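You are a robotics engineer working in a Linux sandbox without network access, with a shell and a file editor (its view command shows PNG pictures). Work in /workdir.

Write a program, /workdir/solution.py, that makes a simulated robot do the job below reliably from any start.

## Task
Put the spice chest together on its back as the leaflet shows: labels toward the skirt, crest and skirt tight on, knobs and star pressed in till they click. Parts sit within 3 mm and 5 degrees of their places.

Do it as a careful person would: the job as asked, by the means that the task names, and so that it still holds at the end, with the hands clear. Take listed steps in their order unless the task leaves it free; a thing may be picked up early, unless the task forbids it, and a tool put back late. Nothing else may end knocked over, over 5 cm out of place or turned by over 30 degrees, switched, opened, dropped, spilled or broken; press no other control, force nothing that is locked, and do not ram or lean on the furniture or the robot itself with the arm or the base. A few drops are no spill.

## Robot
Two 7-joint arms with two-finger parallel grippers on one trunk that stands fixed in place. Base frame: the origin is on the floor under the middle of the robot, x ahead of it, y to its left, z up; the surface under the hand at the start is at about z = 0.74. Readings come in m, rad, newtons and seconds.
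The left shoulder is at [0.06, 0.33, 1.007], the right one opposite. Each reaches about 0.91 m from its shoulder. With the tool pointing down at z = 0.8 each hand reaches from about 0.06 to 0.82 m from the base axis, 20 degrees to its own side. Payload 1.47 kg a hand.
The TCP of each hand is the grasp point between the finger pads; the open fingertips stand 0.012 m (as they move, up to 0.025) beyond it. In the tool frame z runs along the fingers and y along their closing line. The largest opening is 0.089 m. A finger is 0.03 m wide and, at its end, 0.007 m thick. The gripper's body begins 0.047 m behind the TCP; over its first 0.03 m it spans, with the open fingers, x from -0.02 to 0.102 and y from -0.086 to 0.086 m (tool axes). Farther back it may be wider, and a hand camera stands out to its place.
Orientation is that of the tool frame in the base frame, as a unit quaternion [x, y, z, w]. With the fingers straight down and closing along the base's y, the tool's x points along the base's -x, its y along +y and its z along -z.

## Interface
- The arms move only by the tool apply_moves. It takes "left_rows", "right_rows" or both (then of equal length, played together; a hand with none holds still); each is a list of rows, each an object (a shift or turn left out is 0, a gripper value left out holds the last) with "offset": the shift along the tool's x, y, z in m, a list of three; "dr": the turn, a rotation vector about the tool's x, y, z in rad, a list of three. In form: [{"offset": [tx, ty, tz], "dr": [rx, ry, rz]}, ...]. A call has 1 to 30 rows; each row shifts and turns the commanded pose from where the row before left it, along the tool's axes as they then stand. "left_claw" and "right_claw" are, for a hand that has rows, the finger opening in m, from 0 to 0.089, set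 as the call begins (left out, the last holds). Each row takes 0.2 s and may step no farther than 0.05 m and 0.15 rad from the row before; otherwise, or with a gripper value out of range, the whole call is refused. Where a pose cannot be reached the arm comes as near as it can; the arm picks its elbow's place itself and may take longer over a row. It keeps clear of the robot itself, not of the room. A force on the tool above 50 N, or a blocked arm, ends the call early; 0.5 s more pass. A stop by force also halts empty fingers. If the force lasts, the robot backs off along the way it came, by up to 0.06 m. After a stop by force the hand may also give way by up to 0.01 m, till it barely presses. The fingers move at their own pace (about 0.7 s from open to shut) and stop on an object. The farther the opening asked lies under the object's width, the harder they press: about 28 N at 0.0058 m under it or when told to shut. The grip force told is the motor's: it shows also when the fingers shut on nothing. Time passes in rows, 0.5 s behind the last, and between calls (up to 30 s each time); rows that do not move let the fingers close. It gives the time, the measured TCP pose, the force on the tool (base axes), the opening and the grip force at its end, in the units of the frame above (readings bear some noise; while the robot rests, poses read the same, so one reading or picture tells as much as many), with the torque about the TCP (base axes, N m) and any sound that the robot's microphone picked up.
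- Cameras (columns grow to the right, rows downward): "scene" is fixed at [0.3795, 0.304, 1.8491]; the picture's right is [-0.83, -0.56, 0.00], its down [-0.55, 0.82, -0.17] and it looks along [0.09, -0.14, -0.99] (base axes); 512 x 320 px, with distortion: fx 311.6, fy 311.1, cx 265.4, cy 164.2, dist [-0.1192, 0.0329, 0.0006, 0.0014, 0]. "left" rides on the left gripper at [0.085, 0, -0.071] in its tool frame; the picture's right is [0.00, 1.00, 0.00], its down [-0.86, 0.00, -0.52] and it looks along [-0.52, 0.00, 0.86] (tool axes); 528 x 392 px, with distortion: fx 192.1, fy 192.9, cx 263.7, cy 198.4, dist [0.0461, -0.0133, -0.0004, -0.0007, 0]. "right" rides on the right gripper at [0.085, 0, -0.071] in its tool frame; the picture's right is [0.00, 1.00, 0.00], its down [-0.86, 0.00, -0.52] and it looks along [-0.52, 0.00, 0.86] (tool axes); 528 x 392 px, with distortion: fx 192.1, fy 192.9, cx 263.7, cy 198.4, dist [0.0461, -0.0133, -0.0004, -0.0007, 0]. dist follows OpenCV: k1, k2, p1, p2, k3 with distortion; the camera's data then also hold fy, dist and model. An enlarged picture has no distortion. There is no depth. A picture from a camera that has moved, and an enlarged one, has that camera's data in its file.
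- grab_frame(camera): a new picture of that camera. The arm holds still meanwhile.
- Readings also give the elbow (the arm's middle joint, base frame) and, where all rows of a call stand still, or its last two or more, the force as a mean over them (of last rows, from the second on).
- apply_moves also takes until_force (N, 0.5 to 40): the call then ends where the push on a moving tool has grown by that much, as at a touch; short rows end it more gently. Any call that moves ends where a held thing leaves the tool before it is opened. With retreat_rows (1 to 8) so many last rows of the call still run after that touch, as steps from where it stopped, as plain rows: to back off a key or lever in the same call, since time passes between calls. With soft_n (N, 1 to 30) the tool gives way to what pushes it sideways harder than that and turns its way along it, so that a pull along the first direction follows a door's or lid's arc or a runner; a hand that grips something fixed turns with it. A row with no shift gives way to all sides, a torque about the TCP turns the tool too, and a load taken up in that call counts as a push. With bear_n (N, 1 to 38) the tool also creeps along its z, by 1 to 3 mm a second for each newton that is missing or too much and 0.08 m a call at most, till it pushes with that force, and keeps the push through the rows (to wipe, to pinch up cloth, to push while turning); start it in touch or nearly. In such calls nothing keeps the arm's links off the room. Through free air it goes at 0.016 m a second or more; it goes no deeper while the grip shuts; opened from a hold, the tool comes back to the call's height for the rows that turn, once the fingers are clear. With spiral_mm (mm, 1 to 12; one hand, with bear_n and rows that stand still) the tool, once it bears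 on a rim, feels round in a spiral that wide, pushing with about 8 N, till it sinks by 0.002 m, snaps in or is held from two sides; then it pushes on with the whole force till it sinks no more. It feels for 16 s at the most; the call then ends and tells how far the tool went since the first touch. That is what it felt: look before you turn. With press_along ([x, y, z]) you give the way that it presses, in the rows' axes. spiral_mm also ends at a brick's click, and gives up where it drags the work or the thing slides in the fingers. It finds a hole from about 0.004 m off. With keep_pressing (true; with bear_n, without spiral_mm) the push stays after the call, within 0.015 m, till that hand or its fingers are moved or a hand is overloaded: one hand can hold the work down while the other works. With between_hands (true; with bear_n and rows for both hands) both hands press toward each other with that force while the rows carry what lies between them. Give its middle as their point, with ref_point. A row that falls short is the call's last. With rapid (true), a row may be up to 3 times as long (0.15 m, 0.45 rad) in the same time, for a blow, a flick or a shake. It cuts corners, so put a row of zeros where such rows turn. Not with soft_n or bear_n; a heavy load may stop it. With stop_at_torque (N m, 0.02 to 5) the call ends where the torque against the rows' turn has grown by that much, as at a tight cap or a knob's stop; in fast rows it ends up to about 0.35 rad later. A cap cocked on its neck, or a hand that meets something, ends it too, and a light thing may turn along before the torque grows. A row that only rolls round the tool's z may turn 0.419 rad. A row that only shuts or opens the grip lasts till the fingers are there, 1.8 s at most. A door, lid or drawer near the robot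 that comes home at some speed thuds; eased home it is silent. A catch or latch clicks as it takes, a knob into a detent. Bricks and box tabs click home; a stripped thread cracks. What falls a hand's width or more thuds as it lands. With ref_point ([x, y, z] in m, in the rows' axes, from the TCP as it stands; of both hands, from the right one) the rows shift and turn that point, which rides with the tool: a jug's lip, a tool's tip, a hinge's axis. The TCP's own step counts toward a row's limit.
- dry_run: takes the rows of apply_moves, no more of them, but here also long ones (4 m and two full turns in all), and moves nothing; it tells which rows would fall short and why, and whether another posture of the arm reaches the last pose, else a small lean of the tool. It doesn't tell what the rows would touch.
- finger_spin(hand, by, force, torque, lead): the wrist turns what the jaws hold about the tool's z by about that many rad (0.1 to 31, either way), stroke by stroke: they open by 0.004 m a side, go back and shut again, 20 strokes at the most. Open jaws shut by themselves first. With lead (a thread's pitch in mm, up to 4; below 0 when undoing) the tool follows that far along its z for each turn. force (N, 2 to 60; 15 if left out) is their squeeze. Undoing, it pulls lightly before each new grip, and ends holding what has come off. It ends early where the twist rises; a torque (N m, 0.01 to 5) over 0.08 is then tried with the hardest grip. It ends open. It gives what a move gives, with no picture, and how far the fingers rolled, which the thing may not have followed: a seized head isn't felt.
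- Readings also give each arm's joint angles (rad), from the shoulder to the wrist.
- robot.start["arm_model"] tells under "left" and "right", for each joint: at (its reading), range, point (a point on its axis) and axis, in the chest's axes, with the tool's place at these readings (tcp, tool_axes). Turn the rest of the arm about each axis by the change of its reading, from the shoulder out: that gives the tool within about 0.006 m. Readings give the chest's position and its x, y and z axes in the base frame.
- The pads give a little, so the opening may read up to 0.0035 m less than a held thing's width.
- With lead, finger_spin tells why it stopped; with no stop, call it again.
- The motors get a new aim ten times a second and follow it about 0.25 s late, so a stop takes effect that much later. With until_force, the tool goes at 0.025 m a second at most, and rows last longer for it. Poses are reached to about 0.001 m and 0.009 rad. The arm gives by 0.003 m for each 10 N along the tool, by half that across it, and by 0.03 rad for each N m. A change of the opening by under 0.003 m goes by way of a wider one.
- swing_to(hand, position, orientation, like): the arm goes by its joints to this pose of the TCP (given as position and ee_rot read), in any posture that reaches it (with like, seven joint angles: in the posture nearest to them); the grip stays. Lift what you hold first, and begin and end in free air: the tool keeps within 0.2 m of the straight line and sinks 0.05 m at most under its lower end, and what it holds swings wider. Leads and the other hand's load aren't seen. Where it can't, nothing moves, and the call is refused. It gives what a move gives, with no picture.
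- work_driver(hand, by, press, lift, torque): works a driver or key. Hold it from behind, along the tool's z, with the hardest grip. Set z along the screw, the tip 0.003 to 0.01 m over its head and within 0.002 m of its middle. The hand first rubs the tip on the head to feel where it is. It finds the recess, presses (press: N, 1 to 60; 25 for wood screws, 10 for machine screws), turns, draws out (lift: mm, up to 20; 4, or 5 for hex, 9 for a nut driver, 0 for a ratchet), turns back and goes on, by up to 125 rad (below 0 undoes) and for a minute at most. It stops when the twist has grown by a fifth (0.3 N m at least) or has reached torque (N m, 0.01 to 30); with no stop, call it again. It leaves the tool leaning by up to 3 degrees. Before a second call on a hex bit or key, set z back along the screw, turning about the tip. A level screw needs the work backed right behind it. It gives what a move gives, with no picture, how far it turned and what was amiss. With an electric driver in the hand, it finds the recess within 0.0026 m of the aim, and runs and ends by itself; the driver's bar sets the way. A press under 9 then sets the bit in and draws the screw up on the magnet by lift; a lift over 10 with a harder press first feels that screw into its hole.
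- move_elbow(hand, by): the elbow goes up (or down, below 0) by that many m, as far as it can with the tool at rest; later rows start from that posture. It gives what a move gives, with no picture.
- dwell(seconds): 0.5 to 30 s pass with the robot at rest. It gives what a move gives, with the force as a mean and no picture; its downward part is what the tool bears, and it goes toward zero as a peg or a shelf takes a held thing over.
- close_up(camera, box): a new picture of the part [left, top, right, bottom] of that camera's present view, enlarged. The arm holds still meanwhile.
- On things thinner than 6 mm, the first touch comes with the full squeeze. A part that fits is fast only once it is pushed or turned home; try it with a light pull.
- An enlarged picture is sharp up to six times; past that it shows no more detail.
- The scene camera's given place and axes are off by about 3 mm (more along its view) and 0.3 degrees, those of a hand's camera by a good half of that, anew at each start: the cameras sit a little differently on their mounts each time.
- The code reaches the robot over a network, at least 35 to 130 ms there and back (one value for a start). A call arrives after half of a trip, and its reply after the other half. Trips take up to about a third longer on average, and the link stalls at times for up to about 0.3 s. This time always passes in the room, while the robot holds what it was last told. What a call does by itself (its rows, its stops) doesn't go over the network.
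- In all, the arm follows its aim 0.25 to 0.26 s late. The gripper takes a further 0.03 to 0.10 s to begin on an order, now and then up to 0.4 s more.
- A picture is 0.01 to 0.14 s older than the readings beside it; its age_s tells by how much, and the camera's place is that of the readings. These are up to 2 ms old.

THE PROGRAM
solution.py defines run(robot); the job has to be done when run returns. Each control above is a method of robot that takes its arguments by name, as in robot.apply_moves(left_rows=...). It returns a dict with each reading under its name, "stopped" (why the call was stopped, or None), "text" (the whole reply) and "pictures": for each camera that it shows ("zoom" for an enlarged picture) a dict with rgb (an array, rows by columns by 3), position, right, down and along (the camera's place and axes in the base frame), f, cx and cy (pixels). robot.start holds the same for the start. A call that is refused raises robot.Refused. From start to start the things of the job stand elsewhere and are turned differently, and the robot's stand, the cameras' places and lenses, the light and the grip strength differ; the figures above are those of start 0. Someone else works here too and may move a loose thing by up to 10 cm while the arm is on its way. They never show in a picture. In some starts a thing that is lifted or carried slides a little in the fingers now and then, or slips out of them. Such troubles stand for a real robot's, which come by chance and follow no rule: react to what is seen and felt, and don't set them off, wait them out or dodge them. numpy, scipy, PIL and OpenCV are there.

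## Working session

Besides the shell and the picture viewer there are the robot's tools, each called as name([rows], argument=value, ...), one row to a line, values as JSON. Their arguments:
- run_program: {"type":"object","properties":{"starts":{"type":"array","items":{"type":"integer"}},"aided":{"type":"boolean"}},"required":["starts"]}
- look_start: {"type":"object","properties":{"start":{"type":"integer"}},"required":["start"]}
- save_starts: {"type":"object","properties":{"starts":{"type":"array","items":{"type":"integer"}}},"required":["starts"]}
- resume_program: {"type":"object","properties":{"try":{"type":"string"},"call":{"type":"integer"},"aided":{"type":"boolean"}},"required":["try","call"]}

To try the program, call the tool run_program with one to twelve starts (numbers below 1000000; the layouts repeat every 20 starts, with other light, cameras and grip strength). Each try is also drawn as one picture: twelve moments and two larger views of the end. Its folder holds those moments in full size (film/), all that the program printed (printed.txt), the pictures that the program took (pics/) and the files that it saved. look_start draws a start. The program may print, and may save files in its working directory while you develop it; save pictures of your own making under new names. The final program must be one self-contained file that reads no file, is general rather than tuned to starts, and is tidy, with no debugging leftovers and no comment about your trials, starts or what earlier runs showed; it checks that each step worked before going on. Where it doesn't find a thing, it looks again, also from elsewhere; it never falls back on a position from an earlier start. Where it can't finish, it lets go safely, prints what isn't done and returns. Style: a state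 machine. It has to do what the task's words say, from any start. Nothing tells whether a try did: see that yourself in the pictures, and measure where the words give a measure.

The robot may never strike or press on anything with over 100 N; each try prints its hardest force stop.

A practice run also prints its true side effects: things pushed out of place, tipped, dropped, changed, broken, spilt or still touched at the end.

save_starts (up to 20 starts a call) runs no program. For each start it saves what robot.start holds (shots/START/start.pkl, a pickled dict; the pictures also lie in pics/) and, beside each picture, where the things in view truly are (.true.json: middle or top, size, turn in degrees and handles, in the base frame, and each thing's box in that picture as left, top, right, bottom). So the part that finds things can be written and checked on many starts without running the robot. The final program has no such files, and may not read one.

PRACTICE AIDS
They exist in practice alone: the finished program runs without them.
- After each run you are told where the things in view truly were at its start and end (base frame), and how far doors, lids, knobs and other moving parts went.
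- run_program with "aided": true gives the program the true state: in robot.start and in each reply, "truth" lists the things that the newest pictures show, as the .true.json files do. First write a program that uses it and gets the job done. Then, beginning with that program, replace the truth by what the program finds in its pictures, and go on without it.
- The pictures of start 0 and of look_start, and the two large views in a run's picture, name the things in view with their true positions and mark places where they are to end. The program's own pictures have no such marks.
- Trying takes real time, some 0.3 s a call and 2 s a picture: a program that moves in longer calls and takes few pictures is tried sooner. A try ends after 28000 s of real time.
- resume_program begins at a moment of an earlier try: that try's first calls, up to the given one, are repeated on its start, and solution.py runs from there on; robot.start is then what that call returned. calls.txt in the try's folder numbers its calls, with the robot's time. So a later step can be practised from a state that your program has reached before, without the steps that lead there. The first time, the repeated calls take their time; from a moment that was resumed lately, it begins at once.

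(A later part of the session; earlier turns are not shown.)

```bash
cd /workdir && cat src/50_arm.py src/55_parts.py
```

```text
# ---------------------------------------------------------------------------------------------
# The robot
# ---------------------------------------------------------------------------------------------

class Setback(Exception):
    """A step didn't go as it should; the state machine takes stock and tries again."""


class Arm:
    """One arm: its latest readings, the pose that it was last told to take, and its plain moves."""

    WIDEST = 0.089
    ROW_TIME = 0.2

    def __init__(self, rig, side, start):
        self.rig, self.side = rig, side
        self.chain = Chain(start, side)
        self.lens = Lens()
        self.load = self.hold = None
        self.read(start)
        self.aim = self.tool
        self.mounts = [inverse(self.tool) @ View(start['pictures'][side], self.lens).given]
        self.mount = self.mounts[0]

    def read(self, reply):
        side = self.side
        self.tool = pose(reply[side + '_position'], Rotation.from_quat(reply[side + '_ee_rot']).as_matrix())
        self.joints = np.array(reply[side + '_joint angles'])
        self.width = reply[side + '_grip_width']
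        self.force = np.array(reply[side + '_ft_force'])
        self.torque = np.array(reply[side + '_torque'])
        self.carry_along()

    def carry_along(self):
        if self.load:
            self.load.put(self.tool @ inverse(self.hold.tool))

    def take(self, thing, hold):
        """Notes what is held now, and how; with None, that nothing is."""
        if self.load:
            self.load.held = False
        self.load, self.hold = thing, hold
        if thing:
            thing.held = True
            self.carry_along()

    def feels(self, width):
        """Whether the fingers have closed on something that wide."""
        return max(width - 4.5 * MM, 2 * MM) < self.width < width + 3.5 * MM

    def reachable(self, target):
        """The target, leaned outward and drawn in no more than the arm needs, and the posture for it."""
        outward = unit((target[:3, 3] - self.chain.shoulder) * (1, 1, 0))
        steps = np.arange(24)
        tried = (pose(target[:3, 3] - np.outer(np.maximum(steps - 9, 0) * 0.012, outward))
                 @ turn(np.cross(outward, Z), np.minimum(steps, 9) * 1.5 * DEG) @ pose(rotation=target[:3, :3]))
        joints, good = self.chain.solve(tried)
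        if not good.any():
            return target, joints[0]
        return tried[good.argmax()], joints[good.argmax()]

    def line(self, targets, speed, turning=0.6):
        """The poses, one for each row, on the straight way to the target, or from target to target."""
        path = self.aim[None]
        for target in np.reshape(targets, (-1, 4, 4)):
            step = untwist(inverse(path[-1]) @ target)
            count = max(1, int(np.ceil(max(norm(step[:3]) / speed, norm(step[3:]) / turning) / self.ROW_TIME)))
            path = np.r_[path, path[-1] @ twist(np.outer(np.arange(1, count + 1) / count, step))]
        return path[1:]

    def play(self, path, claw=None, **options):
        """Goes through the poses. Tells why it was stopped, if it was."""
        if claw is not None:
            options[self.side + '_claw'] = float(np.clip(claw, 0, self.WIDEST))
        for first in range(0, len(path), 30):
            poses = np.concatenate([[self.aim], path[first:first + 30]])
            steps = untwist(inverse(poses[:-1]) @ poses[1:]).round(7)
            rows = [{'offset': step[:3].tolist(), 'dr': step[3:].tolist()} for step in steps]
            reply = self.rig.call('apply_moves', **{self.side + '_rows': rows}, **options)
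            self.aim = self.tool if reply['stopped'] or 'out of reach' in reply['text'] else poses[-1]
            distance, angle = apart(self.aim, poses[-1])
            if reply['stopped'] or distance > 5 * MM or angle > 0.04:
                return reply['stopped'] or 'out of reach'
        return None

    def glide(self, target, speed=0.15, claw=None):
        """Goes straight through free air."""
        stopped = self.play(self.line(target, speed), claw)
        if stopped:
            raise Setback(f'the {self.side} arm was stopped: {stopped}')

    def feel(self, target, force, speed=0.025, claw=None):
        """Goes straight and slowly till it meets that force. Tells whether it was stopped."""
        return bool(self.play(self.line(target, speed, 0.3), claw, until_force=force))

    def rise(self, height):
        self.glide(self.reachable(raised(self.aim, height))[0])

    def rock(self, axes, size, descent):
        """Goes down a little while it sways across and along, so that an edge finds its way past a rim."""
        share = np.arange(1, 25) / 24
        sway = np.c_[0.6 * size * np.sin(8 * np.pi * share), size * np.sin(6 * np.pi * share), 0 * share] @ axes.T
        return bool(self.play(pose(sway - np.outer(share, descent * Z)) @ self.aim, until_force=18))

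    def grip(self, width):
        self.play(self.aim[None], claw=width)

    def swing(self, target, joints):
        """Goes by the joints. Tells whether the robot took the order."""
        orientation = Rotation.from_matrix(target[:3, :3]).as_quat()
        try:
            reply = self.rig.call('swing_to', hand=self.side, position=target[:3, 3].tolist(),
                                  orientation=orientation.tolist(), like=joints.tolist())
        except self.rig.robot.Refused:
            return False
        self.aim = self.tool if reply['stopped'] else target
        if reply['stopped']:
            raise Setback(f'the {self.side} arm was stopped: {reply["stopped"]}')
        return True

    def sweep(self, target, joints):
        """Goes the way of a swing, but by rows and gently, as far as the arm follows them."""
        path = self.chain.forward(np.linspace(self.joints, joints, 12)[1:-1])[0]
        stopped = self.play(self.line([*path, target], 0.2))
        if stopped not in (None, 'out of reach'):
            raise Setback(f'the {self.side} arm was stopped: {stopped}')

    def view(self, picture):
        """A view from a picture of this hand's camera, whose place tells the tool's pose more finely."""
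        view = View(picture, self.lens)
        if len(self.mounts) < 30:
            self.mounts.append(inverse(self.tool) @ view.given)
            self.mount = self.mounts[0] @ twist(untwist(inverse(self.mounts[0]) @ np.array(self.mounts)).mean(0))
        self.tool = view.given @ inverse(self.mount)
        self.carry_along()
        view.hands = [(Hand.at(arm.width), arm.tool) for arm in self.rig.arms]
        view.loads = {arm.load: arm.load.frame for arm in self.rig.arms if arm.load}
        return view

    def look(self, points=None):
        """A new view; enlarged round the points, if that is worth while."""
        if points is not None:
            whole = View(self.rig.start['pictures'][self.side], self.lens)
            whole.given = self.tool @ self.mount
            pixels, inside = whole.project(np.reshape(points, (-1, 3)))
            if inside.any():
                pixels = np.clip(pixels, 0, whole.size)
                half = max(np.max((np.ptp(pixels, axis=0) / 2 + 8) / whole.size), 0.13) * whole.size
                if half[0] < 0.42 * whole.size[0]:
                    middle = np.clip((pixels.min(0) + pixels.max(0)) / 2, half, whole.size - half)
                    corners = np.r_[middle - half, middle + half].round().astype(int).tolist()
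                    return self.view(self.rig.robot.close_up(camera=self.side, box=corners)['pictures']['zoom'])
        return self.view(self.rig.robot.grab_frame(camera=self.side)['pictures'][self.side])


class Rig:
    """The robot with its two arms."""

    def __init__(self, robot):
        self.robot, self.start = robot, robot.start
        self.sounds, self.active = [], None
        self.arms = self.left, self.right = [Arm(self, side, robot.start) for side in ('left', 'right')]

    def call(self, control, **arguments):
        reply = getattr(self.robot, control)(**arguments)
        for arm in self.arms:
            arm.read(reply)
        for line in reply['text'].splitlines():
            if line.startswith('heard'):
                self.sounds += re.findall(r'snap|click|pop', line)
        return reply

    @property
    def holder(self):
        return next((arm for arm in self.arms if arm.load), None)

    @property
    def lookers(self):
        """The arms that may go and look: a hand that holds something is not sent aside for the other."""
        return [self.holder] if self.holder else self.arms

    def other(self, arm):
        return self.right if arm is self.left else self.left


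# ---------------------------------------------------------------------------------------------
# The parts, and how they can be gripped
# ---------------------------------------------------------------------------------------------

@dataclass(eq=False)
class Grip:
    """The tool's pose in a part's frame, the width between the pads, and the price of using it."""
    tool: np.ndarray
    width: float
    cost: float = 0.0


def pinches(point, width, yaws, tilts, depth, side=0, cost=0.0):
    """Grips round a point that lies so deep behind the fingertips and so far off their middle (mm, degrees)."""
    tools = product(pose(np.multiply(point, MM)), turn(Z, np.radians(yaws)), DOWN, turn(Y, np.radians(tilts)),
                    shift(side * MM, 0, depth * MM - fingertip(width * MM)))
    return [Grip(tool, width * MM, cost) for tool in tools]


def either_way(*angles):
    return sorted({sign * angle for angle in angles for sign in (-1, 1)})


@dataclass(eq=False)
class Kind:
    """What parts of one sort have in common."""
    shape: Shape
    symmetry: int = 1               # it looks the same in so many turns about its z axis
    tumbles: tuple = ()             # other ways to lie than upright: degrees about its x, after a turn about its z
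    grips: tuple = ()
    give: tuple = (Z, 0)            # closing fingers may turn it about this axis by up to so many degrees
    steady: tuple = (0,)            # the ways to lie in which it may be put down on the table

    def __post_init__(self):
        self.twins = round_the_clock(self.symmetry)
        rests = np.array([turn(X, tilt * DEG) @ turn(Z, spin * DEG) for tilt, spin in ((0, 0), *self.tumbles)])
        self.rests = shift(z=-place(rests, self.shape.corners)[..., 2].min(-1)) @ rests


def drawer_kind(colour):
    grips = pinches((0, 0, 25), 55.8, (90, 270), either_way(120, 135, 150, 165, 180), 10, cost=0.45)
    for width, yaws, cost in (50, (0, 180), 0), (60, (90, 270), 0.05):
        grips += pinches((0, 0, 62), width, yaws, either_way(0, 15, 30), 12, cost=cost)
        grips += pinches((0, 0, 62), width, yaws, either_way(0, 15, 30, 45, 60, 75, 90), 5, cost=cost + 0.15)
    return Kind(drawer_shape(colour), tumbles=((88, 0), (88, 90), (88, 180), (88, 270), (180, 0)), grips=grips,
                give=(Z, 20), steady=range(6))


def knob_kind():
    tilts = np.arange(-165, 181, 15)
    grips = pinches((0, 0, 20), 19.1, 0, 0, 8.5)
    for side, depth in [*itertools.product((0, -9, 9), (6.5, 4)), (0, 2)]:
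        grips += pinches((0, 0, 20), 19.1, 0, tilts, depth, side, 0.01 * abs(side) + 0.04 * (8.5 - depth))
    return Kind(knob_shape(), 12, ((72, 0), (90, 0), (137, 0), (180, 0)), grips, steady=(1, 2, 3))


def star_kind():
    grips = (pinches((0, 2, 14), 37.9, (0, 180), 0, 4) + pinches((0, 2, 17), 37.9, (0, 180), (-15, 0, 15), 3.5, cost=0.1)
             + pinches((0, 2, 15), 37.9, (0, 180), either_way(30, 45, 60, 90, 120, 135, 150, 180), 6, cost=0.4))
    return Kind(star_shape(), 5, ((28.5, 0), (90, 0), (180, 0)), grips, (Z, 8), (1, 2))


def board_kind(outline, marks=()):
    apex, end = outline[0][1], outline[-1][1]
    grips = pinches((0, apex / 2, 8), apex, (0, 180), 0, 5.5)
    grips += pinches((0, apex / 2, 10), apex, (0, 180), (-15, 15), 3.5, cost=0.2)
    for x in (-94, 94):
        grips += pinches((x, end / 2, 8), end, (0, 180), 0, 5.5, cost=1.2)
    return Kind(board_shape(outline, marks), grips=grips, give=(Z, 10))


def divider_kind(shape, depth):
    grips = pinches((0, 0, 56 - depth / 2), 6, (0, 180), (-15, 0, 15), depth / 2)
    return Kind(shape, 2, ((90, 0),), grips, (X, 9), ())


def case_kind():
    return Kind(case_shape(), 2, grips=pinches((0, 57.5, 45), 14.8, (0, 180), (-15, 0, 15), 15))


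class Thing:
    """Something on the table. One that sits in a host is part of the host's shape and moves with it."""

    def __init__(self, name, kind):
        self.name, self.kind = name, kind
        self.host, self.local, self.guests = None, None, []
        self.held = False
        self.shapes = {frozenset(): kind.shape}

    @property
    def root(self):
        return self.host.root if self.host else self

    @property
    def frame(self):
        """Its pose, or None while that isn't known."""
        if self.host is None:
            return self.local
        return None if self.root.local is None else self.host.frame @ self.local

    @property
    def shape(self):
        key = frozenset((guest.shape, guest.local.tobytes()) for guest in self.guests)
        if key not in self.shapes:
            self.shapes[key] = self.kind.shape.joined([(guest.shape, guest.local) for guest in self.guests])
        return self.shapes[key]

    @property
    def middle(self):
        return place(self.frame, self.shape.middle[None])[0]

    @property
    def corners(self):
        return place(self.frame, self.shape.corners)

    def put(self, local, host=None):
        """Notes its pose: in the host's frame if it has one."""
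        if self.host:
            self.host.guests.remove(self)
        if host:
            host.guests.append(self)
        self.host, self.local = host, local

    def turn_round(self):
        """Takes the other end of a symmetric thing for its front; nothing really moves."""
        half = turn(Z, np.pi)
        self.local = self.local @ half
        for guest in self.guests:
            guest.local = half @ guest.local

    @contextlib.contextmanager
    def by_itself(self):
        """For a while it doesn't count as part of its host."""
        local, host = self.local, self.host
        self.put(self.frame)
        try:
            yield
        finally:
            self.put(local, host)
```

```bash
cd /workdir && cat src/60_scene.py
```

```text
# ---------------------------------------------------------------------------------------------
# The scene: what stands where
# ---------------------------------------------------------------------------------------------

class Relief:
    """Maps of the table, seen from above."""

    CELL = 2 * MM
    CORNER = np.array([0.05, -0.8])
    SIZE = (560, 880)

    @classmethod
    def cells(cls, points):
        index = ((points[..., :2] - np.float32(cls.CORNER)) / np.float32(cls.CELL) + 0.5).astype(np.int32)
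        return np.clip(index[..., 0], 0, cls.SIZE[0] - 1), np.clip(index[..., 1], 0, cls.SIZE[1] - 1)

    @classmethod
    def points(cls, window, height):
        """The points of those cells that two slices pick."""
        x, y = [cls.CORNER[i] + np.arange(cls.SIZE[i])[window[i]] * cls.CELL for i in (0, 1)]
        return np.stack(np.broadcast_arrays(x[:, None], y, height), -1)

    @classmethod
    def window(cls, points, margin=0.0, stride=1):
        low, high = cls.cells(points.min(0) - margin), cls.cells(points.max(0) + margin)
        return tuple(slice(a, b + 1, stride) for a, b in zip(low, high))

    @classmethod
    def grown(cls, heights, margin):
        size = 2 * round(margin / cls.CELL) + 1
        return cv2.dilate(heights, cv2.getStructuringElement(cv2.MORPH_ELLIPSE, (size, size)))

    @classmethod
    def depth(cls, heights, points):
        """How far the deepest of each set of points lies under the heights."""
        return (heights[cls.cells(points)] - points[..., 2]).max(-1)

    @classmethod
    def inside(cls, mask):
        """How far each cell lies inside the mask."""
        return cv2.distanceTransform(np.uint8(mask), cv2.DIST_L2, 5) * cls.CELL


LEVEL = np.array([6, 6, 0.3, 0.5, 0.5, 80]) * MM
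ASKEW = np.array([6, 6, 4, 100, 100, 80]) * MM
SEATED = np.array([1.2, 1.2, 5, 30, 30, 50]) * MM
MOUNTED = np.array([3, 3, 5, 5, 5, 5]) * MM
EVERYWHERE = np.array([[0.2, -0.6, 0], [1.02, 0.8, 0]])


class Scene:
    """The things of the job, and the table that they stand on."""

    def __init__(self):
        self.rack = Thing('rack', Kind(rack_shape()))
        self.stand = Thing('peg board', Kind(stand_shape()))
        self.case = Thing('case', case_kind())
        self.long = Thing('long divider', divider_kind(long_divider_shape(), 30))
        short, knob = divider_kind(short_divider_shape(), 21), knob_kind()
        self.shorts = [Thing('short divider', short) for _ in range(2)]
        self.crest = Thing('crest', board_kind(CREST_OUTLINE, [hole(0, 28.5, 16, 5)]))
        self.skirt = Thing('skirt', board_kind(SKIRT_OUTLINE))
        self.drawers = [Thing(colour + ' drawer', drawer_kind(colour))
                        for colour in ('red', 'yellow', 'green', 'blue', 'cream', 'brown')]
        self.star = Thing('star', star_kind())
        self.knobs = [Thing('knob', knob) for _ in range(6)]
        self.dividers, self.boards, self.pegs = [self.long, *self.shorts], [self.crest, self.skirt], [self.star, *self.knobs]
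        self.fixtures = [self.rack, self.stand]
        self.things = [self.case, self.rack, self.stand, *self.drawers, *self.boards, *self.dividers, *self.pegs]
        for divider, slot in zip(self.dividers, RACK_SLOTS):
            divider.put(shift(0, slot * MM, 8 * MM), self.rack)
        self.bare = self.off_table = None
        self.unknown = np.full(Relief.SIZE, TABLE, np.float32)
        self.patches = {}

    def standing(self, but=()):
        """The things that stand by themselves at a known place."""
        return [thing for thing in self.things
                if thing.host is None and thing.frame is not None and not thing.held and thing not in but]

    def patch(self, thing):
        """The window of the maps that a thing covers, and the heights of its top there."""
        key = thing.shape, thing.frame.tobytes()
        if self.patches.get(thing, (None,))[0] != key:
            window = Relief.window(thing.corners, Relief.CELL)
            back = inverse(thing.frame)
            origins = place(back, Relief.points(window, TABLE + 1))
            depths = thing.shape.pierce(origins, -back[:3, 2], 0.5 * MM).min(-1)
            self.patches[thing] = key, window, TABLE + 1 - depths
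        return self.patches[thing][1:]

    def heights(self, but=()):
        heights = np.full(Relief.SIZE, TABLE, np.float32)
        for thing in self.standing(but):
            window, top = self.patch(thing)
            heights[window] = np.maximum(heights[window], top)
        return heights

    def map_table(self, views):
        """Finds the bare table top. What stands behind it, like the leaflet, is taken to rise steeply."""
        points = Relief.points(np.s_[::2, ::2], TABLE)
        votes, voters = 0, 0
        for sight in self.sights(None, views):
            agreement, telling = sight.agreement(points, COLOUR['table'])
            weight = telling * norm(points - sight.eye) ** -4
            votes, voters = votes + weight * (agreement > 0.3), voters + weight
        seen = cv2.resize(cv2.blur(np.float32(votes > 0.55 * voters), (5, 5)), Relief.SIZE[::-1]) > 0.6
        covered = Relief.grown(self.heights(), 10 * MM) > TABLE
        ground = Relief.inside(Relief.inside(~(seen | covered)) < 25 * MM) > 25 * MM
        patches = ndimage.label(Relief.inside(ground) > 15 * MM)[0]
        self.bare = ground & (Relief.inside(patches != np.bincount(patches[patches > 0]).argmax()) < 25 * MM)
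        outline = cv2.convexHull(cv2.findNonZero(np.uint8(self.bare)))
        self.off_table = Relief.inside(cv2.fillConvexPoly(np.ones(Relief.SIZE, np.uint8), outline, 0))
        rows = np.arange(Relief.SIZE[0])[:, None]
        behind = np.maximum.accumulate(np.where(Relief.inside(self.bare) > 0, rows, -1))
        rise = np.maximum(2.1 * (rows - behind) * Relief.CELL * (behind >= 0), 0.4 * Relief.inside(~self.bare))
        front = np.median(self.bare.argmax(0)[self.bare.any(0)])
        self.unknown = np.float32(TABLE + np.minimum(rise, 0.28) * (rows > front))

    def sights(self, thing, views):
        others = {other: other.frame for other in self.standing()}
        return [Sight(view, [(other.shape, frame) for other, frame in {**others, **view.loads}.items() if other is not thing])
                for view in views]

    @staticmethod
    def clearest(sights, shape, frame, least=0.25):
        """The sights, three at most, that show most of a shape in that pose, and at least that share of it."""
        points = place(frame, shape.faces[::5, 0])
        shown = np.array([sight.lookup(points)[2].mean() for sight in sights])
        worth = shown ** 2 / np.array([norm(sight.eye - points.mean(0)) for sight in sights])
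        return [sights[i] for i in np.argsort(-worth)[:3] if shown[i] > least and worth[i] > 0.4 * worth.max()]

    def refit(self, thing, views, frame=None, slack=LEVEL, least=0.06):
        """Fits a thing near to where it should be. None if the views don't show that place."""
        frame = thing.frame if frame is None else frame
        sights = self.clearest(self.sights(thing, views), thing.shape, frame, least)
        return fit_edges(thing.shape, frame, sights, np.eye(3), slack) if sights else None

    def likely_places(self, thing, sights, region, count):
        """Points on the table, or on other things, round which the views show the thing's colour."""
        shape = thing.shape
        stride = int(np.clip(shape.radius / 5 / Relief.CELL, 1, 6))
        window = Relief.window(region, 0, stride)
        floor = cv2.erode(self.heights([thing]), np.ones((5, 5), np.uint8))[window]
        tints = {COLOUR[piece.shape.colour] for piece in [thing, *thing.guests]}
        blur, blobs = 0.3 * shape.radius / (stride * Relief.CELL), []
        for height in np.unique(place(thing.kind.rests, shape.heart[None])[:, 0, 2].round(2)):
            points = Relief.points(window, floor + height)
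            votes, weights = 0, 0
            for sight in sights:
                agreement, telling = np.max([sight.agreement(points, tint) for tint in tints], 0)
                weight = norm(points - sight.eye) ** -3
                votes, weights = votes + weight * agreement, weights + weight * telling
            share = np.float32(np.clip(votes / (weights + 10), 0, 1))
            blobs.append(cv2.GaussianBlur(share, (0, 0), blur) - cv2.GaussianBlur(share, (0, 0), 2.2 * blur))
        blob = np.max(blobs, 0) * np.interp(self.off_table[window], (0.015, 0.04, 0.15), (1, 0.3, 0))
        peaks = (blob == ndimage.maximum_filter(blob, int(5 * blur))) & (blob > 0.02)
        return Relief.points(window, floor)[peaks][np.argsort(-blob[peaks])[:count]]

    def fit_at(self, thing, sights, point, enough=CONVINCING):
        """The best fit of a thing that lies in any way round a point of some level surface, or in a crack there."""
        shape, kind = thing.shape, thing.kind
        rests = pose(-place(kind.rests, shape.heart[None])[:, 0] * (1, 1, 0)) @ kind.rests
        sights = self.clearest(sights, shape, pose(point) @ rests[0])
        if not sights:
            return Fit(pose(point))
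        step = 0.2 * shape.radius
        offsets = np.arange(-2, 3) * step
        places = pose(point) @ shift(offsets[:, None], offsets).reshape(-1, 4, 4)
        fits = []
        for i, rest in enumerate(rests):
            span = 2 * np.pi / (kind.symmetry if i == 0 and not thing.guests else 1)
            poses = product(places, turn(Z, np.arange(0, span - 0.01, 20 * DEG)), rest)
            frames = match_colours(shape, poses, sights, np.eye(3), [0, 1, 5], 0.7 * step, 4 if i == 0 else 2)
            fits += [fit_edges(shape, frame, sights, np.eye(3), LEVEL) for frame in frames]
            if max(fit.merit for fit in fits) > enough:
                break
        best = max(fits, key=lambda fit: fit.merit)
        at_the_edge = not self.bare[Relief.window(point[None], 15 * MM)].all()
        if 0.6 < best.merit < CONVINCING and (at_the_edge or thing not in self.pegs):
            askew = fit_edges(shape, best.frame, sights, np.eye(3), ASKEW, (4 * MM, 2.5 * MM, 1.5 * MM))
            if askew.merit > max(best.merit + 0.08, 0.88):
                return askew
        return best

    def hunt(self, things, views, region=EVERYWHERE):
        """Looks for things of one kind in a region, and notes where they are."""
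        sights = self.sights(things[0], views)
        heights, fits = self.heights(), []
        for point in self.likely_places(things[0], sights, region, 2 * len(things) + 6):
            fit = self.fit_at(things[0], sights, point)
            surface = place(fit.frame, things[0].shape.faces[:, :1])
            if np.mean(Relief.depth(heights, surface) > 6 * MM) < 0.08:     # it can't be inside another thing
                fits.append(fit)
            if sum(fit.merit > CONVINCING for fit in fits) == len(things):
                break
        missing = list(things)
        for fit in sorted(fits, key=lambda fit: -fit.merit):
            taken = any(norm(thing.frame[:3, 3] - fit.frame[:3, 3]) < thing.shape.radius
                        for thing in things if thing not in missing)
            if missing and fit.sure and not taken:
                missing.pop().put(fit.frame)

    def hunt_lost(self, views, region=EVERYWHERE, but=()):
        lost = [thing for thing in self.things if thing.host is None and thing.frame is None and thing not in but]
        for _, group in itertools.groupby(lost, lambda thing: thing.shape):
            self.hunt(list(group), views, region)

    def track(self, thing, views, least=0.06):
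        """The best fit of a thing within a centimetre of where it should be. None if the views don't show that place."""
        best = self.refit(thing, views, least=least)
        if best is None:
            return None
        for step in 7 * MM * np.array([X, Y, -X, -Y]):
            fit = self.refit(thing, views, thing.frame @ pose(step))
            if fit and fit.merit > best.merit + 0.02:
                best = fit
        return self.refit(thing, views, best.frame) or best

    def confirm(self, thing, views):
        """Tells whether the views show a thing about where it should be, and if so notes its exact pose."""
        fit = self.track(thing, views)
        if fit and fit.good:
            thing.put(fit.frame)
        return bool(fit and fit.good)

    def identify(self, thing, views):
        """Like confirm, but also tries the other ways in which the thing may lie about there."""
        best = self.track(thing, views)
        if best is None:
            return False
        if best.merit < CONVINCING or (thing.kind.tumbles and not thing.guests):
            heart = place(thing.frame, thing.shape.heart[None])[0]
            floor = max(thing.corners[:, 2].min(), TABLE)
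            other = self.fit_at(thing, self.sights(thing, views), np.r_[heart[:2], floor], enough=np.inf)
            if other.sure and other.merit > best.merit + 0.02:
                best = other
        if best.good:
            thing.put(best.frame)
        return best.good

    def review(self, views, region=EVERYWHERE):
        """Checks all things in a region against new views, and looks for those that aren't where they were."""
        for thing in self.standing():
            if np.all((region[0, :2] < thing.middle[:2]) & (thing.middle[:2] < region[1, :2])):
                fit = self.track(thing, views, 0.25)
                if fit:
                    thing.put(fit.frame if fit.good else None)
        self.hunt_lost(views, region)

    def adjust(self, views, lenses):
        """Refines how the cameras sit on their mounts, together with the poses of all things that they show."""
        things = self.standing()
        unknowns = [*lenses, *things]
        slack = np.ravel([MOUNTED] * len(lenses) + [LEVEL] * len(things))
        change = np.ravel([untwist(lens.error) for lens in lenses] + [np.zeros(6)] * len(things))
        for reach in (3 * MM, 2 * MM, 1.5 * MM):
            profiles, motions = [], []
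            for thing in things:
                for sight in self.sights(thing, views):
                    if edges := sight.edge_profiles(thing.shape, thing.frame, reach):
                        rows = np.zeros((len(edges.points), len(unknowns), 6))
                        rows[:, unknowns.index(thing)] = edges.motions(thing.middle, np.eye(3))
                        rows[:, unknowns.index(sight.view.lens)] = -edges.motions(sight.eye, sight.view.frame[:3, :3])
                        profiles.append(edges)
                        motions.append(rows.reshape(len(rows), -1))
            if not profiles:
                return
            step = Edges.join(profiles).settle(np.concatenate(motions), reach, slack, change)[0]
            change += step
            for unknown, own in zip(unknowns, step.reshape(-1, 6)):
                if unknown in lenses:
                    unknown.error = unknown.error @ twist(own)
                else:
                    unknown.put(about(unknown.middle, np.eye(3), own) @ unknown.frame)

    def explore(self, views, lenses):
        """Makes the first sense of the table: the large things set the cameras right for the small ones."""
        for _ in range(2):
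            self.map_table(views)
            self.hunt_lost(views, but=self.pegs)
        self.adjust(views, lenses)
        self.map_table(views)
        self.review(views)
        self.map_table(views)

    def fit_in_hand(self, thing, view, tool):
        """Fits a held thing, which may have slid down between the pads or, less likely, swivelled."""
        shape, axes, sights = thing.shape, tool[:3, :3], self.sights(thing, [view])
        slack = np.array([1.5, 0.5, 2, 8, 0.7 / shape.radius, 12]) * MM
        best, pads = Fit(thing.frame), tool[:3, 3] + 15 * MM * axes[:, 2]
        for pitch in sorted(np.arange(-24, 25, 8) * DEG, key=abs):
            for slide in np.arange(0, 24, 3) * MM:
                start = about(pads, axes, [0, 0, 0, 0, pitch, 0]) @ raised(thing.frame, -slide)
                fit = fit_edges(shape, start, sights, axes, slack, (2.5 * MM, 1.2 * MM))
                if fit.pinned + fit.merit > best.pinned + best.merit + 0.1:
                    best = fit
            if best.good:
                break
        return best
```

```bash
cd /workdir && cat src/65_planner.py src/70_pilot.py
```

```text
# ---------------------------------------------------------------------------------------------
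# Planning: which arm takes a part in which grip, and where it puts it down on the way
# ---------------------------------------------------------------------------------------------

GRIP_ROOM, TIGHT_ROOM = 15 * MM, 7 * MM     # how much wider than a part the fingers open
NO_WAY = 20.0                               # costs are counted in moves of a part; this many mean never
BOARD_GAPS = np.array([40, 43, 46, 50]) * MM
CASE_ZONE = ((-114, -77, -9), (114, 77, 99))    # zones are boxes in the case's frame, in millimetres


@dataclass(eq=False)
class Spot:
    """A pose for a part, in its host's frame if it has one."""
    local: np.ndarray
    host: Thing = None
    depth: float = 0.0          # how deep the part goes into the host
    drop: float = 0.0           # how far above this pose it may be let go
    cost: float = 0.0
    room: float = TIGHT_ROOM
    open_side: tuple = (0, 0, 0)    # the side from which the hand's camera sees the host best

    @property
    def frame(self):
        return self.host.frame @ self.local if self.host else self.local


@dataclass
class Stance:
    """How an arm stands to take a part from a spot, or to leave it there."""
    arm: Arm
    grip: Grip
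    spot: Spot
    twin: np.ndarray
    lift: float                 # how far above the spot the fingers have to stop
    cost: float

    @property
    def tool(self):
        return self.spot.frame @ self.twin @ self.grip.tool

    @property
    def opening(self):
        return min(self.grip.width + self.spot.room, Arm.WIDEST)


class Surroundings:
    """What a hand has to keep clear of, and what a pose of the tool costs there."""

    def __init__(self, scene, but=()):
        heights = scene.heights(but)
        self.close, self.near = Relief.grown(heights, 2 * MM), Relief.grown(heights, 6 * MM)
        self.unknown = scene.unknown

    @staticmethod
    def strain(arm, tools):
        """Costs of tool poses for an arm, going by the poses alone."""
        slant, stretch = lean(tools @ DOWN), arm.chain.stretch(tools)
        cost = 0.35 * slant ** 2 + 0.4 * slant ** 4 + 8 * np.maximum(stretch - 0.94, 0)
        cost += 0.3 * np.maximum(-tools[..., 2, 0], 0)
        return np.where((slant < 78 * DEG) & (stretch < 1.03) & (np.abs(tools[..., 2, 1]) < 0.25), cost, np.inf)

    @staticmethod
    def detour(arm, tools):
        """Small costs for poses that are far from where the tool is now."""
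        distance, angle = apart(tools, arm.aim)
        return 0.02 * (distance + angle) + 0.05 * ((distance > 0.12) | (angle > 0.2))

    def clearance(self, tools, width, opening):
        """How far the hand has to be lifted from each pose to be clear, and the cost of cramped ones."""
        hand = Hand.at(opening)
        fingers = place(tools, hand.finger_points + (fingertip(width) - fingertip(opening)) * Z)
        palm = place(tools, hand.palm_points)
        lift = np.maximum(Relief.depth(self.close, fingers) + 1 * MM, Relief.depth(self.near, palm) + 4 * MM)
        cramped = Relief.depth(self.near, fingers) > np.maximum(lift, 0) + 2 * MM
        trespass = np.maximum(Relief.depth(self.unknown, fingers), Relief.depth(self.unknown, palm) + 10 * MM)
        return np.maximum(lift, 0), 0.12 * cramped + 30 * np.maximum(trespass, 0)

    def best_way(self, arms, ways, width=0.0):
        """Of some ways for the tool (rows of poses), the clear one that suits an arm best, with that arm."""
        lift, cramped = self.clearance(ways, width, width)
        cramped[lift > 0] = np.inf
        costs = np.array([(self.strain(arm, ways) + self.detour(arm, ways) + cramped).mean(-1) for arm in arms])
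        for arm, row in zip(arms, costs):
            if arm.load:
                load = place(ways @ inverse(arm.hold.tool), arm.load.shape.edges[:, 0])
                row[Relief.depth(np.maximum(self.near, self.unknown), load).max(-1) > -20 * MM] = np.inf
            tried = np.argsort(row)[:30]
            good = arm.chain.solve(ways[tried].reshape(-1, 4, 4))[1].reshape(len(tried), -1).all(-1)
            row[np.setdiff1d(np.arange(len(row)), tried[good])] = np.inf
        if np.isinf(costs.min()):
            raise Setback('no hand gets there')
        side, way = np.unravel_index(costs.argmin(), costs.shape)
        return arms[side], ways[way]


class Routes:
    """All ways to bring a part from its starts, or from the hand that holds it, over stops to its goals.

    Costs have the axes spot, twin, grip and arm. They begin as rough ones; clearance and reach are only
    worked out round the cheapest route, again and again, till that route is sound.
    """

    def __init__(self, part, arms, surroundings, starts, stops, goals, shunned):
        self.part, self.arms, self.surroundings = part, arms, surroundings
        self.spots = [*starts, *stops, *goals]
        self.is_start, self.is_stop, self.is_goal = np.repeat(np.eye(3, dtype=bool), [len(starts), len(stops), len(goals)], 1)
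        self.holder = next((arm for arm in arms if arm.load is part), None)
        self.grips = [*part.kind.grips] + ([self.holder.hold] if self.holder else [])
        self.leeway = np.r_[np.zeros(len(part.kind.grips)), 3 * MM]     # for the grip that a hand already has
        frames = np.array([spot.frame for spot in self.spots])
        self.tools = frames[:, None, None] @ (part.kind.twins[:, None] @ np.array([grip.tool for grip in self.grips]))
        costs = np.stack([surroundings.strain(arm, self.tools) for arm in arms], -1)
        for i, grip in enumerate(self.grips):
            costs[:, :, i] += np.array([grip.cost + shunned.get((grip, arm), 0) for arm in arms]) / 2
            lowest = place(self.tools[:, :, i], Hand.at(grip.width).corners)[..., 2].min(-1)
            costs[:, :, i][lowest < TABLE - self.leeway[i]] = np.inf
        open_sides = np.array([spot.frame[:3, :3] @ spot.open_side for spot in self.spots])[:, None, None]
        costs += 0.4 * np.maximum(-np.sum(open_sides * self.tools[..., :3, 0], -1, keepdims=True), 0)
        detours = np.stack([surroundings.detour(arm, self.tools) for arm in arms], -1)
        is_start, is_goal = self.is_start[:, None, None, None], self.is_goal[:, None, None, None]
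        is_held = np.arange(len(self.grips))[:, None] >= len(part.kind.grips)
        self.take = np.where(is_goal | is_held, np.inf, costs + detours * is_start)
        self.leave = np.where(is_start, np.inf, costs + detours * is_held)
        self.lifts, self.checked = np.zeros(costs.shape), np.isinf(costs)

    def check(self, entry):
        """Works out the true costs of an entry, and of the most promising others at its spot."""
        index, spot = entry[0], self.spots[entry[0]]
        waiting = np.where(self.checked[index], np.inf, np.minimum(self.take[index], self.leave[index]))
        waiting[:, entry[2], entry[3]] -= 2
        waiting[entry[1:]] = -NO_WAY
        chosen = np.argsort(waiting, None)[:min(120, np.isfinite(waiting).sum())]
        twin, grip, side = np.unravel_index(chosen, waiting.shape)
        tools, widths = self.tools[index, twin, grip], np.array([self.grips[i].width for i in grip])
        lift, cost = np.zeros((2, len(chosen)))
        for width in np.unique(widths):
            these = widths == width
            lift[these], cost[these] = self.surroundings.clearance(tools[these], width, min(width + spot.room, Arm.WIDEST))
        cost[lift > spot.drop + self.leeway[grip]] = np.inf
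        for i, arm in enumerate(self.arms):
            these = (side == i) & np.isfinite(cost)
            if these.any():
                both = np.r_[tools[these], raised(tools[these], max(spot.depth + 0.01, 0.025))]
                cost[these] += np.where(arm.chain.solve(both)[1].reshape(2, -1).all(0), 0, np.inf)
        entries = index, twin, grip, side
        self.take[entries] += np.where(lift > 0, np.inf, cost)
        self.leave[entries] += cost + 10 * lift
        self.lifts[entries], self.checked[entries] = lift, True

    def trace(self, must_stop):
        """The cost of the cheapest route as things stand, and its entries: by turns to take and to leave."""
        fees = np.array([spot.cost for spot in self.spots])[:, None, None]
        take, leave = self.take.min(1), self.leave.min(1) + fees
        onward = np.where(self.is_goal, 0, NO_WAY)
        for _ in range(4):
            departures = take + 1 + (leave + onward[:, None, None]).min(0)
            onward = np.minimum(onward, departures.min((1, 2)))
        arrivals = leave + onward[:, None, None]
        first = np.where(self.is_goal[:, None, None] & must_stop, np.inf, arrivals)
        entries = []
        if self.holder:
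            grip, side = len(self.grips) - 1, self.arms.index(self.holder)
            cost = first[:, grip, side].min()
        else:
            options = np.where(self.is_start[:, None, None], take + fees + first.min(0), np.inf)
            (spot, grip, side), cost = np.unravel_index(options.argmin(), options.shape), options.min()
            entries.append((spot, self.take[spot, :, grip, side].argmin(), grip, side))
        for ends in [first] + [arrivals] * 4:
            spot = ends[:, grip, side].argmin()
            entries.append((spot, self.leave[spot, :, grip, side].argmin(), grip, side))
            if not 0 < onward[spot] < NO_WAY:
                break
            grip, side = np.unravel_index(departures[spot].argmin(), departures[spot].shape)
            entries.append((spot, self.take[spot, :, grip, side].argmin(), grip, side))
        return cost, entries

    def next_stance(self, must_stop, limit):
        """The first stance of the cheapest sound route, if that costs less than the limit."""
        for _ in range(150):
            cost, entries = self.trace(must_stop)
            if not cost < limit:
                break
            doubtful = [entry for entry in entries if not self.checked[entry]]
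            if not doubtful:
                spot, twin, grip, side = entries[0]
                return Stance(self.arms[side], self.grips[grip], self.spots[spot], self.part.kind.twins[twin],
                              self.lifts[entries[0]], cost)
            for entry in doubtful:
                self.check(entry)
        return None


class Planner:
    """Chooses where the case should lie, and how each part gets to its place."""

    def __init__(self, scene, arms):
        self.scene, self.arms = scene, arms
        self.reserved = []          # zones that are kept free: pairs of a pose and a box in it
        self.shunned = {}

    def plan(self, part, goals, must_stop=False):
        """The next stance for a part on its way to one of the goals, or None if there is no way."""
        with part.by_itself():
            surroundings = Surroundings(self.scene, [part])
        starts = [] if part.held else self.starts(part)

        def search(stops, limit):
            if stops or goals:
                routes = Routes(part, self.arms, surroundings, starts, stops, goals, self.shunned)
                return routes.next_stance(must_stop, limit)

        return search([], 1.1) or search(self.stops(part), np.inf if part.held or must_stop else NO_WAY)

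    @staticmethod
    def starts(part):
        """The part's pose, and those that closing fingers can push it into."""
        axis, most = part.kind.give if lean(part.frame) < 0.2 else (part.frame[2, :3], 30)
        pivot = pose(part.shape.middle)
        return [Spot(part.frame @ pivot @ turn(axis, share * most * DEG) @ inverse(pivot),
                     cost=cost + 0.2 * (share != 0) + 0.6 * abs(share), room=room + 0.045 * abs(share) * most * DEG)
                for share in (np.linspace(-1, 1, 7) if most else [0])
                for room, cost in ((GRIP_ROOM, 0), (TIGHT_ROOM, 0.2))]

    def stops(self, part):
        """Spots where a part can wait: in the rack or the peg board, and on the free table."""
        scene, kind = self.scene, part.kind
        spots = []
        if part in scene.dividers:
            spots = [Spot(shift(0, slot * MM, 8 * MM), scene.rack, 14 * MM, room=GRIP_ROOM) for slot in RACK_SLOTS]
        if part in scene.pegs:
            spots = [Spot(shift(x * MM, y * MM, STAND_TOP - PEG) @ spin, scene.stand, PEG, 3 * MM, room=GRIP_ROOM)
                     for x, y in STAND_HOLES for spin in turn(Z, np.arange(0, 72, 24 if part is scene.star else 72) * DEG)]
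        spots = [spot for spot in spots if spot.host.frame is not None
                 and all(norm(guest.local[:2, 3] - spot.local[:2, 3]) > 0.02 for guest in spot.host.guests)]

        free = scene.bare & (scene.heights([part]) <= TABLE)
        everywhere = Relief.points(np.s_[:, :], TABLE)
        for frame, zone in self.reserved:
            free &= ~within(place(inverse(raised(frame, -part.shape.corners[:, 2].max())), everywhere), zone)
        room = Relief.inside(free)
        places, roomy = everywhere[::5, ::5].reshape(-1, 3), room[::5, ::5].ravel()
        farther = np.max([norm((places - arm.chain.shoulder)[:, :2]) for arm in self.arms], 0)
        worth = np.minimum(roomy, part.shape.radius + 0.025) - 0.15 * np.maximum(farther - 0.6, 0)
        worth[roomy < min(part.shape.radius, 0.035)] = -np.inf
        for _ in range(12):
            if np.isinf(worth.max()) or not kind.steady:
                break
            middle = places[worth.argmax()]
            worth[norm(places - middle) < 0.06] = -np.inf
            rests = kind.rests[list(kind.steady if lean(part.frame) > 0.2 else kind.steady[:1])]
            rests = pose(-place(rests, part.shape.middle[None])[:, 0] * (1, 1, 0)) @ rests
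            frames = product(pose(middle), round_the_clock(8), rests)
            margins = room[Relief.cells(place(frames, part.shape.edges[::3, 0]))].min(-1)
            spots += [Spot(frame, drop=4 * MM * (part in scene.pegs), room=GRIP_ROOM,
                           cost=0.3 * (lean(frame) > 0.2) + 15 * max(0.025 - margin, 0))
                      for frame, margin in zip(frames, margins) if margin > 7 * MM]
        return spots

    def lane(self, board, gap=BOARD_GAPS[2]):
        """The zones in which a board is put down before the case, and in which fingers and knuckles stand behind it."""
        side = 1 if board is self.scene.crest else -1
        end = 65 + (gap + board.shape.corners[:, 1].max()) / MM
        return [((-half, side * 65, floor), (half, side * (end + behind), 99))
                for half, behind, floor in ((110, 3, -9), (26, 45, -9), (58, 58, 38))]

    def blockers(self, site, zones, but=()):
        """For a pose of the case, or many: whether each loose part reaches into these zones of it."""
        scene, blocking = self.scene, {}
        for thing in scene.standing([scene.case, *scene.fixtures, *but]):
            outline = thing.shape.edges[::len(thing.shape.edges) // 40, 0]
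            if thing in scene.boards and zones == [CASE_ZONE]:
                ends = thing.kind.grips[0].width + 32 * MM, -32 * MM        # room for the fingers that will lift it
                outline = np.r_[outline, [(x, y, 0) for x in (-15 * MM, 15 * MM) for y in ends]]
            points = place(inverse(site) @ thing.frame, outline)
            blocking[thing] = np.any([within(points, zone).any(-1) for zone in zones], 0)
        return blocking

    def sites(self):
        """Poses for the case with room for both boards, the cheapest first, and which of them leave it where it is."""
        scene = self.scene
        grid = Relief.points(Relief.window(np.array([[0.3, -0.2], [0.8, 0.55]]), stride=8), TABLE).reshape(-1, 3)
        sites = np.r_[scene.case.frame @ scene.case.kind.twins, product(pose(grid), round_the_clock(24))]
        staying = np.arange(len(sites)) < 2
        main = min(self.arms, key=lambda arm: norm(arm.chain.shoulder - scene.long.middle))
        farthest = np.array([[-85, -40, 0], [85, -40, 0], [-85, 40, 0], [85, 40, 0], [0, 190, 0], [0, -168, 0]]) * MM
        spans = norm((place(sites, farthest) - main.chain.shoulder)[..., :2])
        fit = (spans.max(-1) < np.where(staying, 0.71, 0.69)) & (spans.min(-1) > 0.28)
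        fixed = np.maximum(scene.heights(set(scene.things) - set(scene.fixtures)), scene.unknown - 10 * MM) > TABLE
        lanes = self.lane(scene.crest) + self.lane(scene.skirt)
        for zone, needs_table in zip([CASE_ZONE, *lanes[::3], *lanes[1::3]], (True, True, True, False, False)):
            (left, near, _), (right, end, _) = np.multiply(zone, MM)
            points = np.stack(np.meshgrid(np.linspace(left, right, 12), np.linspace(near, end, 8), 0), -1).reshape(-1, 3)
            scaled = points * np.where(staying[fit], 0.95, 1.02)[:, None, None]
            fit[fit] = ~(fixed | (needs_table & ~scene.bare))[Relief.cells(place(sites[fit], scaled))].any(-1)
        sites, staying = sites[fit], staying[fit]
        costs = 1.3 * ~staying + 6 * np.maximum(spans[fit].max(-1) - 0.66, 0)
        under, beside = self.blockers(sites, [CASE_ZONE]), self.blockers(sites, lanes)
        for thing in under:
            handing_over = np.min([np.interp(norm((thing.middle - arm.chain.shoulder)[:2]), (0.7, 0.82), (0, 0.8))
                                   + np.interp(norm((sites[:, :3, 3] - arm.chain.shoulder)[:, :2]), (0.64, 0.78), (0, 0.8))
                                   for arm in self.arms], 0)
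            in_lane = beside[thing] * (0.4 if thing in scene.boards else 1)
            costs += np.max([1.2 * (under[thing] & (~staying | (thing in scene.boards))), in_lane, np.minimum(handing_over, 0.8)], 0)
        order = np.argsort(costs)
        return sites[order], staying[order]


def within(points, zone):
    """Which points lie in a box that is given by two corners, in millimetres."""
    low, high = np.sort(zone, 0) * MM
    return ((low < points) & (points < high)).all(-1)


# ---------------------------------------------------------------------------------------------
# Getting about
# ---------------------------------------------------------------------------------------------

SURVEY = {      # places of the hand cameras, with the heading of the hand in degrees
    'left': [(0.36, 0.46, 1.10, -135), (0.55, 0.22, 1.06, -90), (0.72, 0.17, 1.05, 0), (0.66, 0.42, 1.04, 0),
             (0.54, 0.50, 1.08, 80), (0.42, 0.20, 1.06, 125)],
    'right': [(0.36, -0.22, 1.08, 165), (0.60, 0.04, 1.06, 90), (0.70, -0.14, 1.04, 0), (0.58, -0.38, 1.06, -80),
              (0.46, -0.10, 1.06, -125)],
}
PARKED = {'left': shift(0.3, 0.5, 1.1) @ turn(Z, 40 * DEG) @ DOWN,
          'right': shift(0.3, -0.5, 1.1) @ turn(Z, -40 * DEG) @ DOWN}


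class Pilot:
    """Takes the hands through free air, over all that stands on the table, one hand at a time."""

    def __init__(self, rig, scene):
        self.rig, self.scene = rig, scene

    def park(self, arm):
        if apart(arm.aim, PARKED[arm.side])[0] > 0.05:
            self.cross(arm, PARKED[arm.side])

    def travel(self, arm, target, claw=None):
        self.park(self.rig.other(arm))
        self.cross(arm, target, claw)
        self.rig.active = arm

    def cross(self, arm, target, claw=None):
        """Rises as far as the way needs, goes over to the target, and comes down there."""
        hand = Hand.at(max(arm.width, claw or 0))
        bulk = np.r_[hand.finger_points[::2] + 5 * MM * Z, hand.palm_points]
        if arm.load:
            bulk = np.r_[bulk, place(inverse(arm.hold.tool), arm.load.shape.edges[:, 0])]
        heights = Relief.grown(np.maximum(self.scene.heights(), self.scene.unknown), 16 * MM)
        level = 0
        for _ in range(6):
            (first, start), (last, end) = [arm.reachable(raised(tool, max(level - tool[2, 3], 0)))
                                           for tool in (arm.aim, target)]
            path = arm.chain.forward(np.linspace(start, end, 25))[0]
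            lack = Relief.depth(heights, place(path, bulk)) + 12 * MM
            if lack.max() <= 0:
                break
            level = max((path[:, 2, 3] + lack)[lack > 0].max(), path[[0, -1], 2, 3].min() + lack.max()) + 5 * MM
        target = arm.reachable(target)[0]
        if apart(arm.aim, first)[0] > 3 * MM:
            arm.glide(first)
        if arm.load and np.abs(end - arm.joints).max() > 0.5:
            arm.sweep(last, end)
        if np.abs(end - arm.joints).max() > 0.5 and not arm.swing(last, end):
            arm.sweep(last, end)
        if claw is not None or max(apart(arm.aim, target)) > 1 * MM:
            arm.glide([last, target], claw=claw)

    def survey(self, arm, round_number):
        """Views of that arm's side of the table; each round takes them from other places."""
        views = []
        for x, y, z, heading in SURVEY[arm.side]:
            aside = 0.04 * np.sin(np.array([2.0, 1.3]) * round_number)
            camera = shift(x - abs(aside[0]), y + aside[1], z) @ turn(Z, heading * DEG + 0.7 * np.sin(round_number)) @ DOWN
            self.travel(arm, camera @ pose(-arm.mount[:3, 3]))
            views.append(arm.look())
        return views

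    def look_round(self, point, distance=0.25):
        """Two views of a place from different sides."""
        cameras = product(pose(point), round_the_clock(12), DOWN, turn(Y, np.radians([-15, 0, 20, 40, 60])),
                          shift(z=-distance), turn(Y, -10 * DEG), turn(Z, np.pi / 2))
        views = []
        for _ in range(2):
            tools = cameras @ inverse(self.rig.left.mount)
            arm, way = Surroundings(self.scene).best_way(self.rig.lookers, tools[:, None], 0.06)
            self.travel(arm, way[0])
            views.append(arm.look())
            cameras = cameras[norm(cameras[:, :3, 3] - views[0].frame[:3, 3]) > 0.45 * distance]
        return views
```

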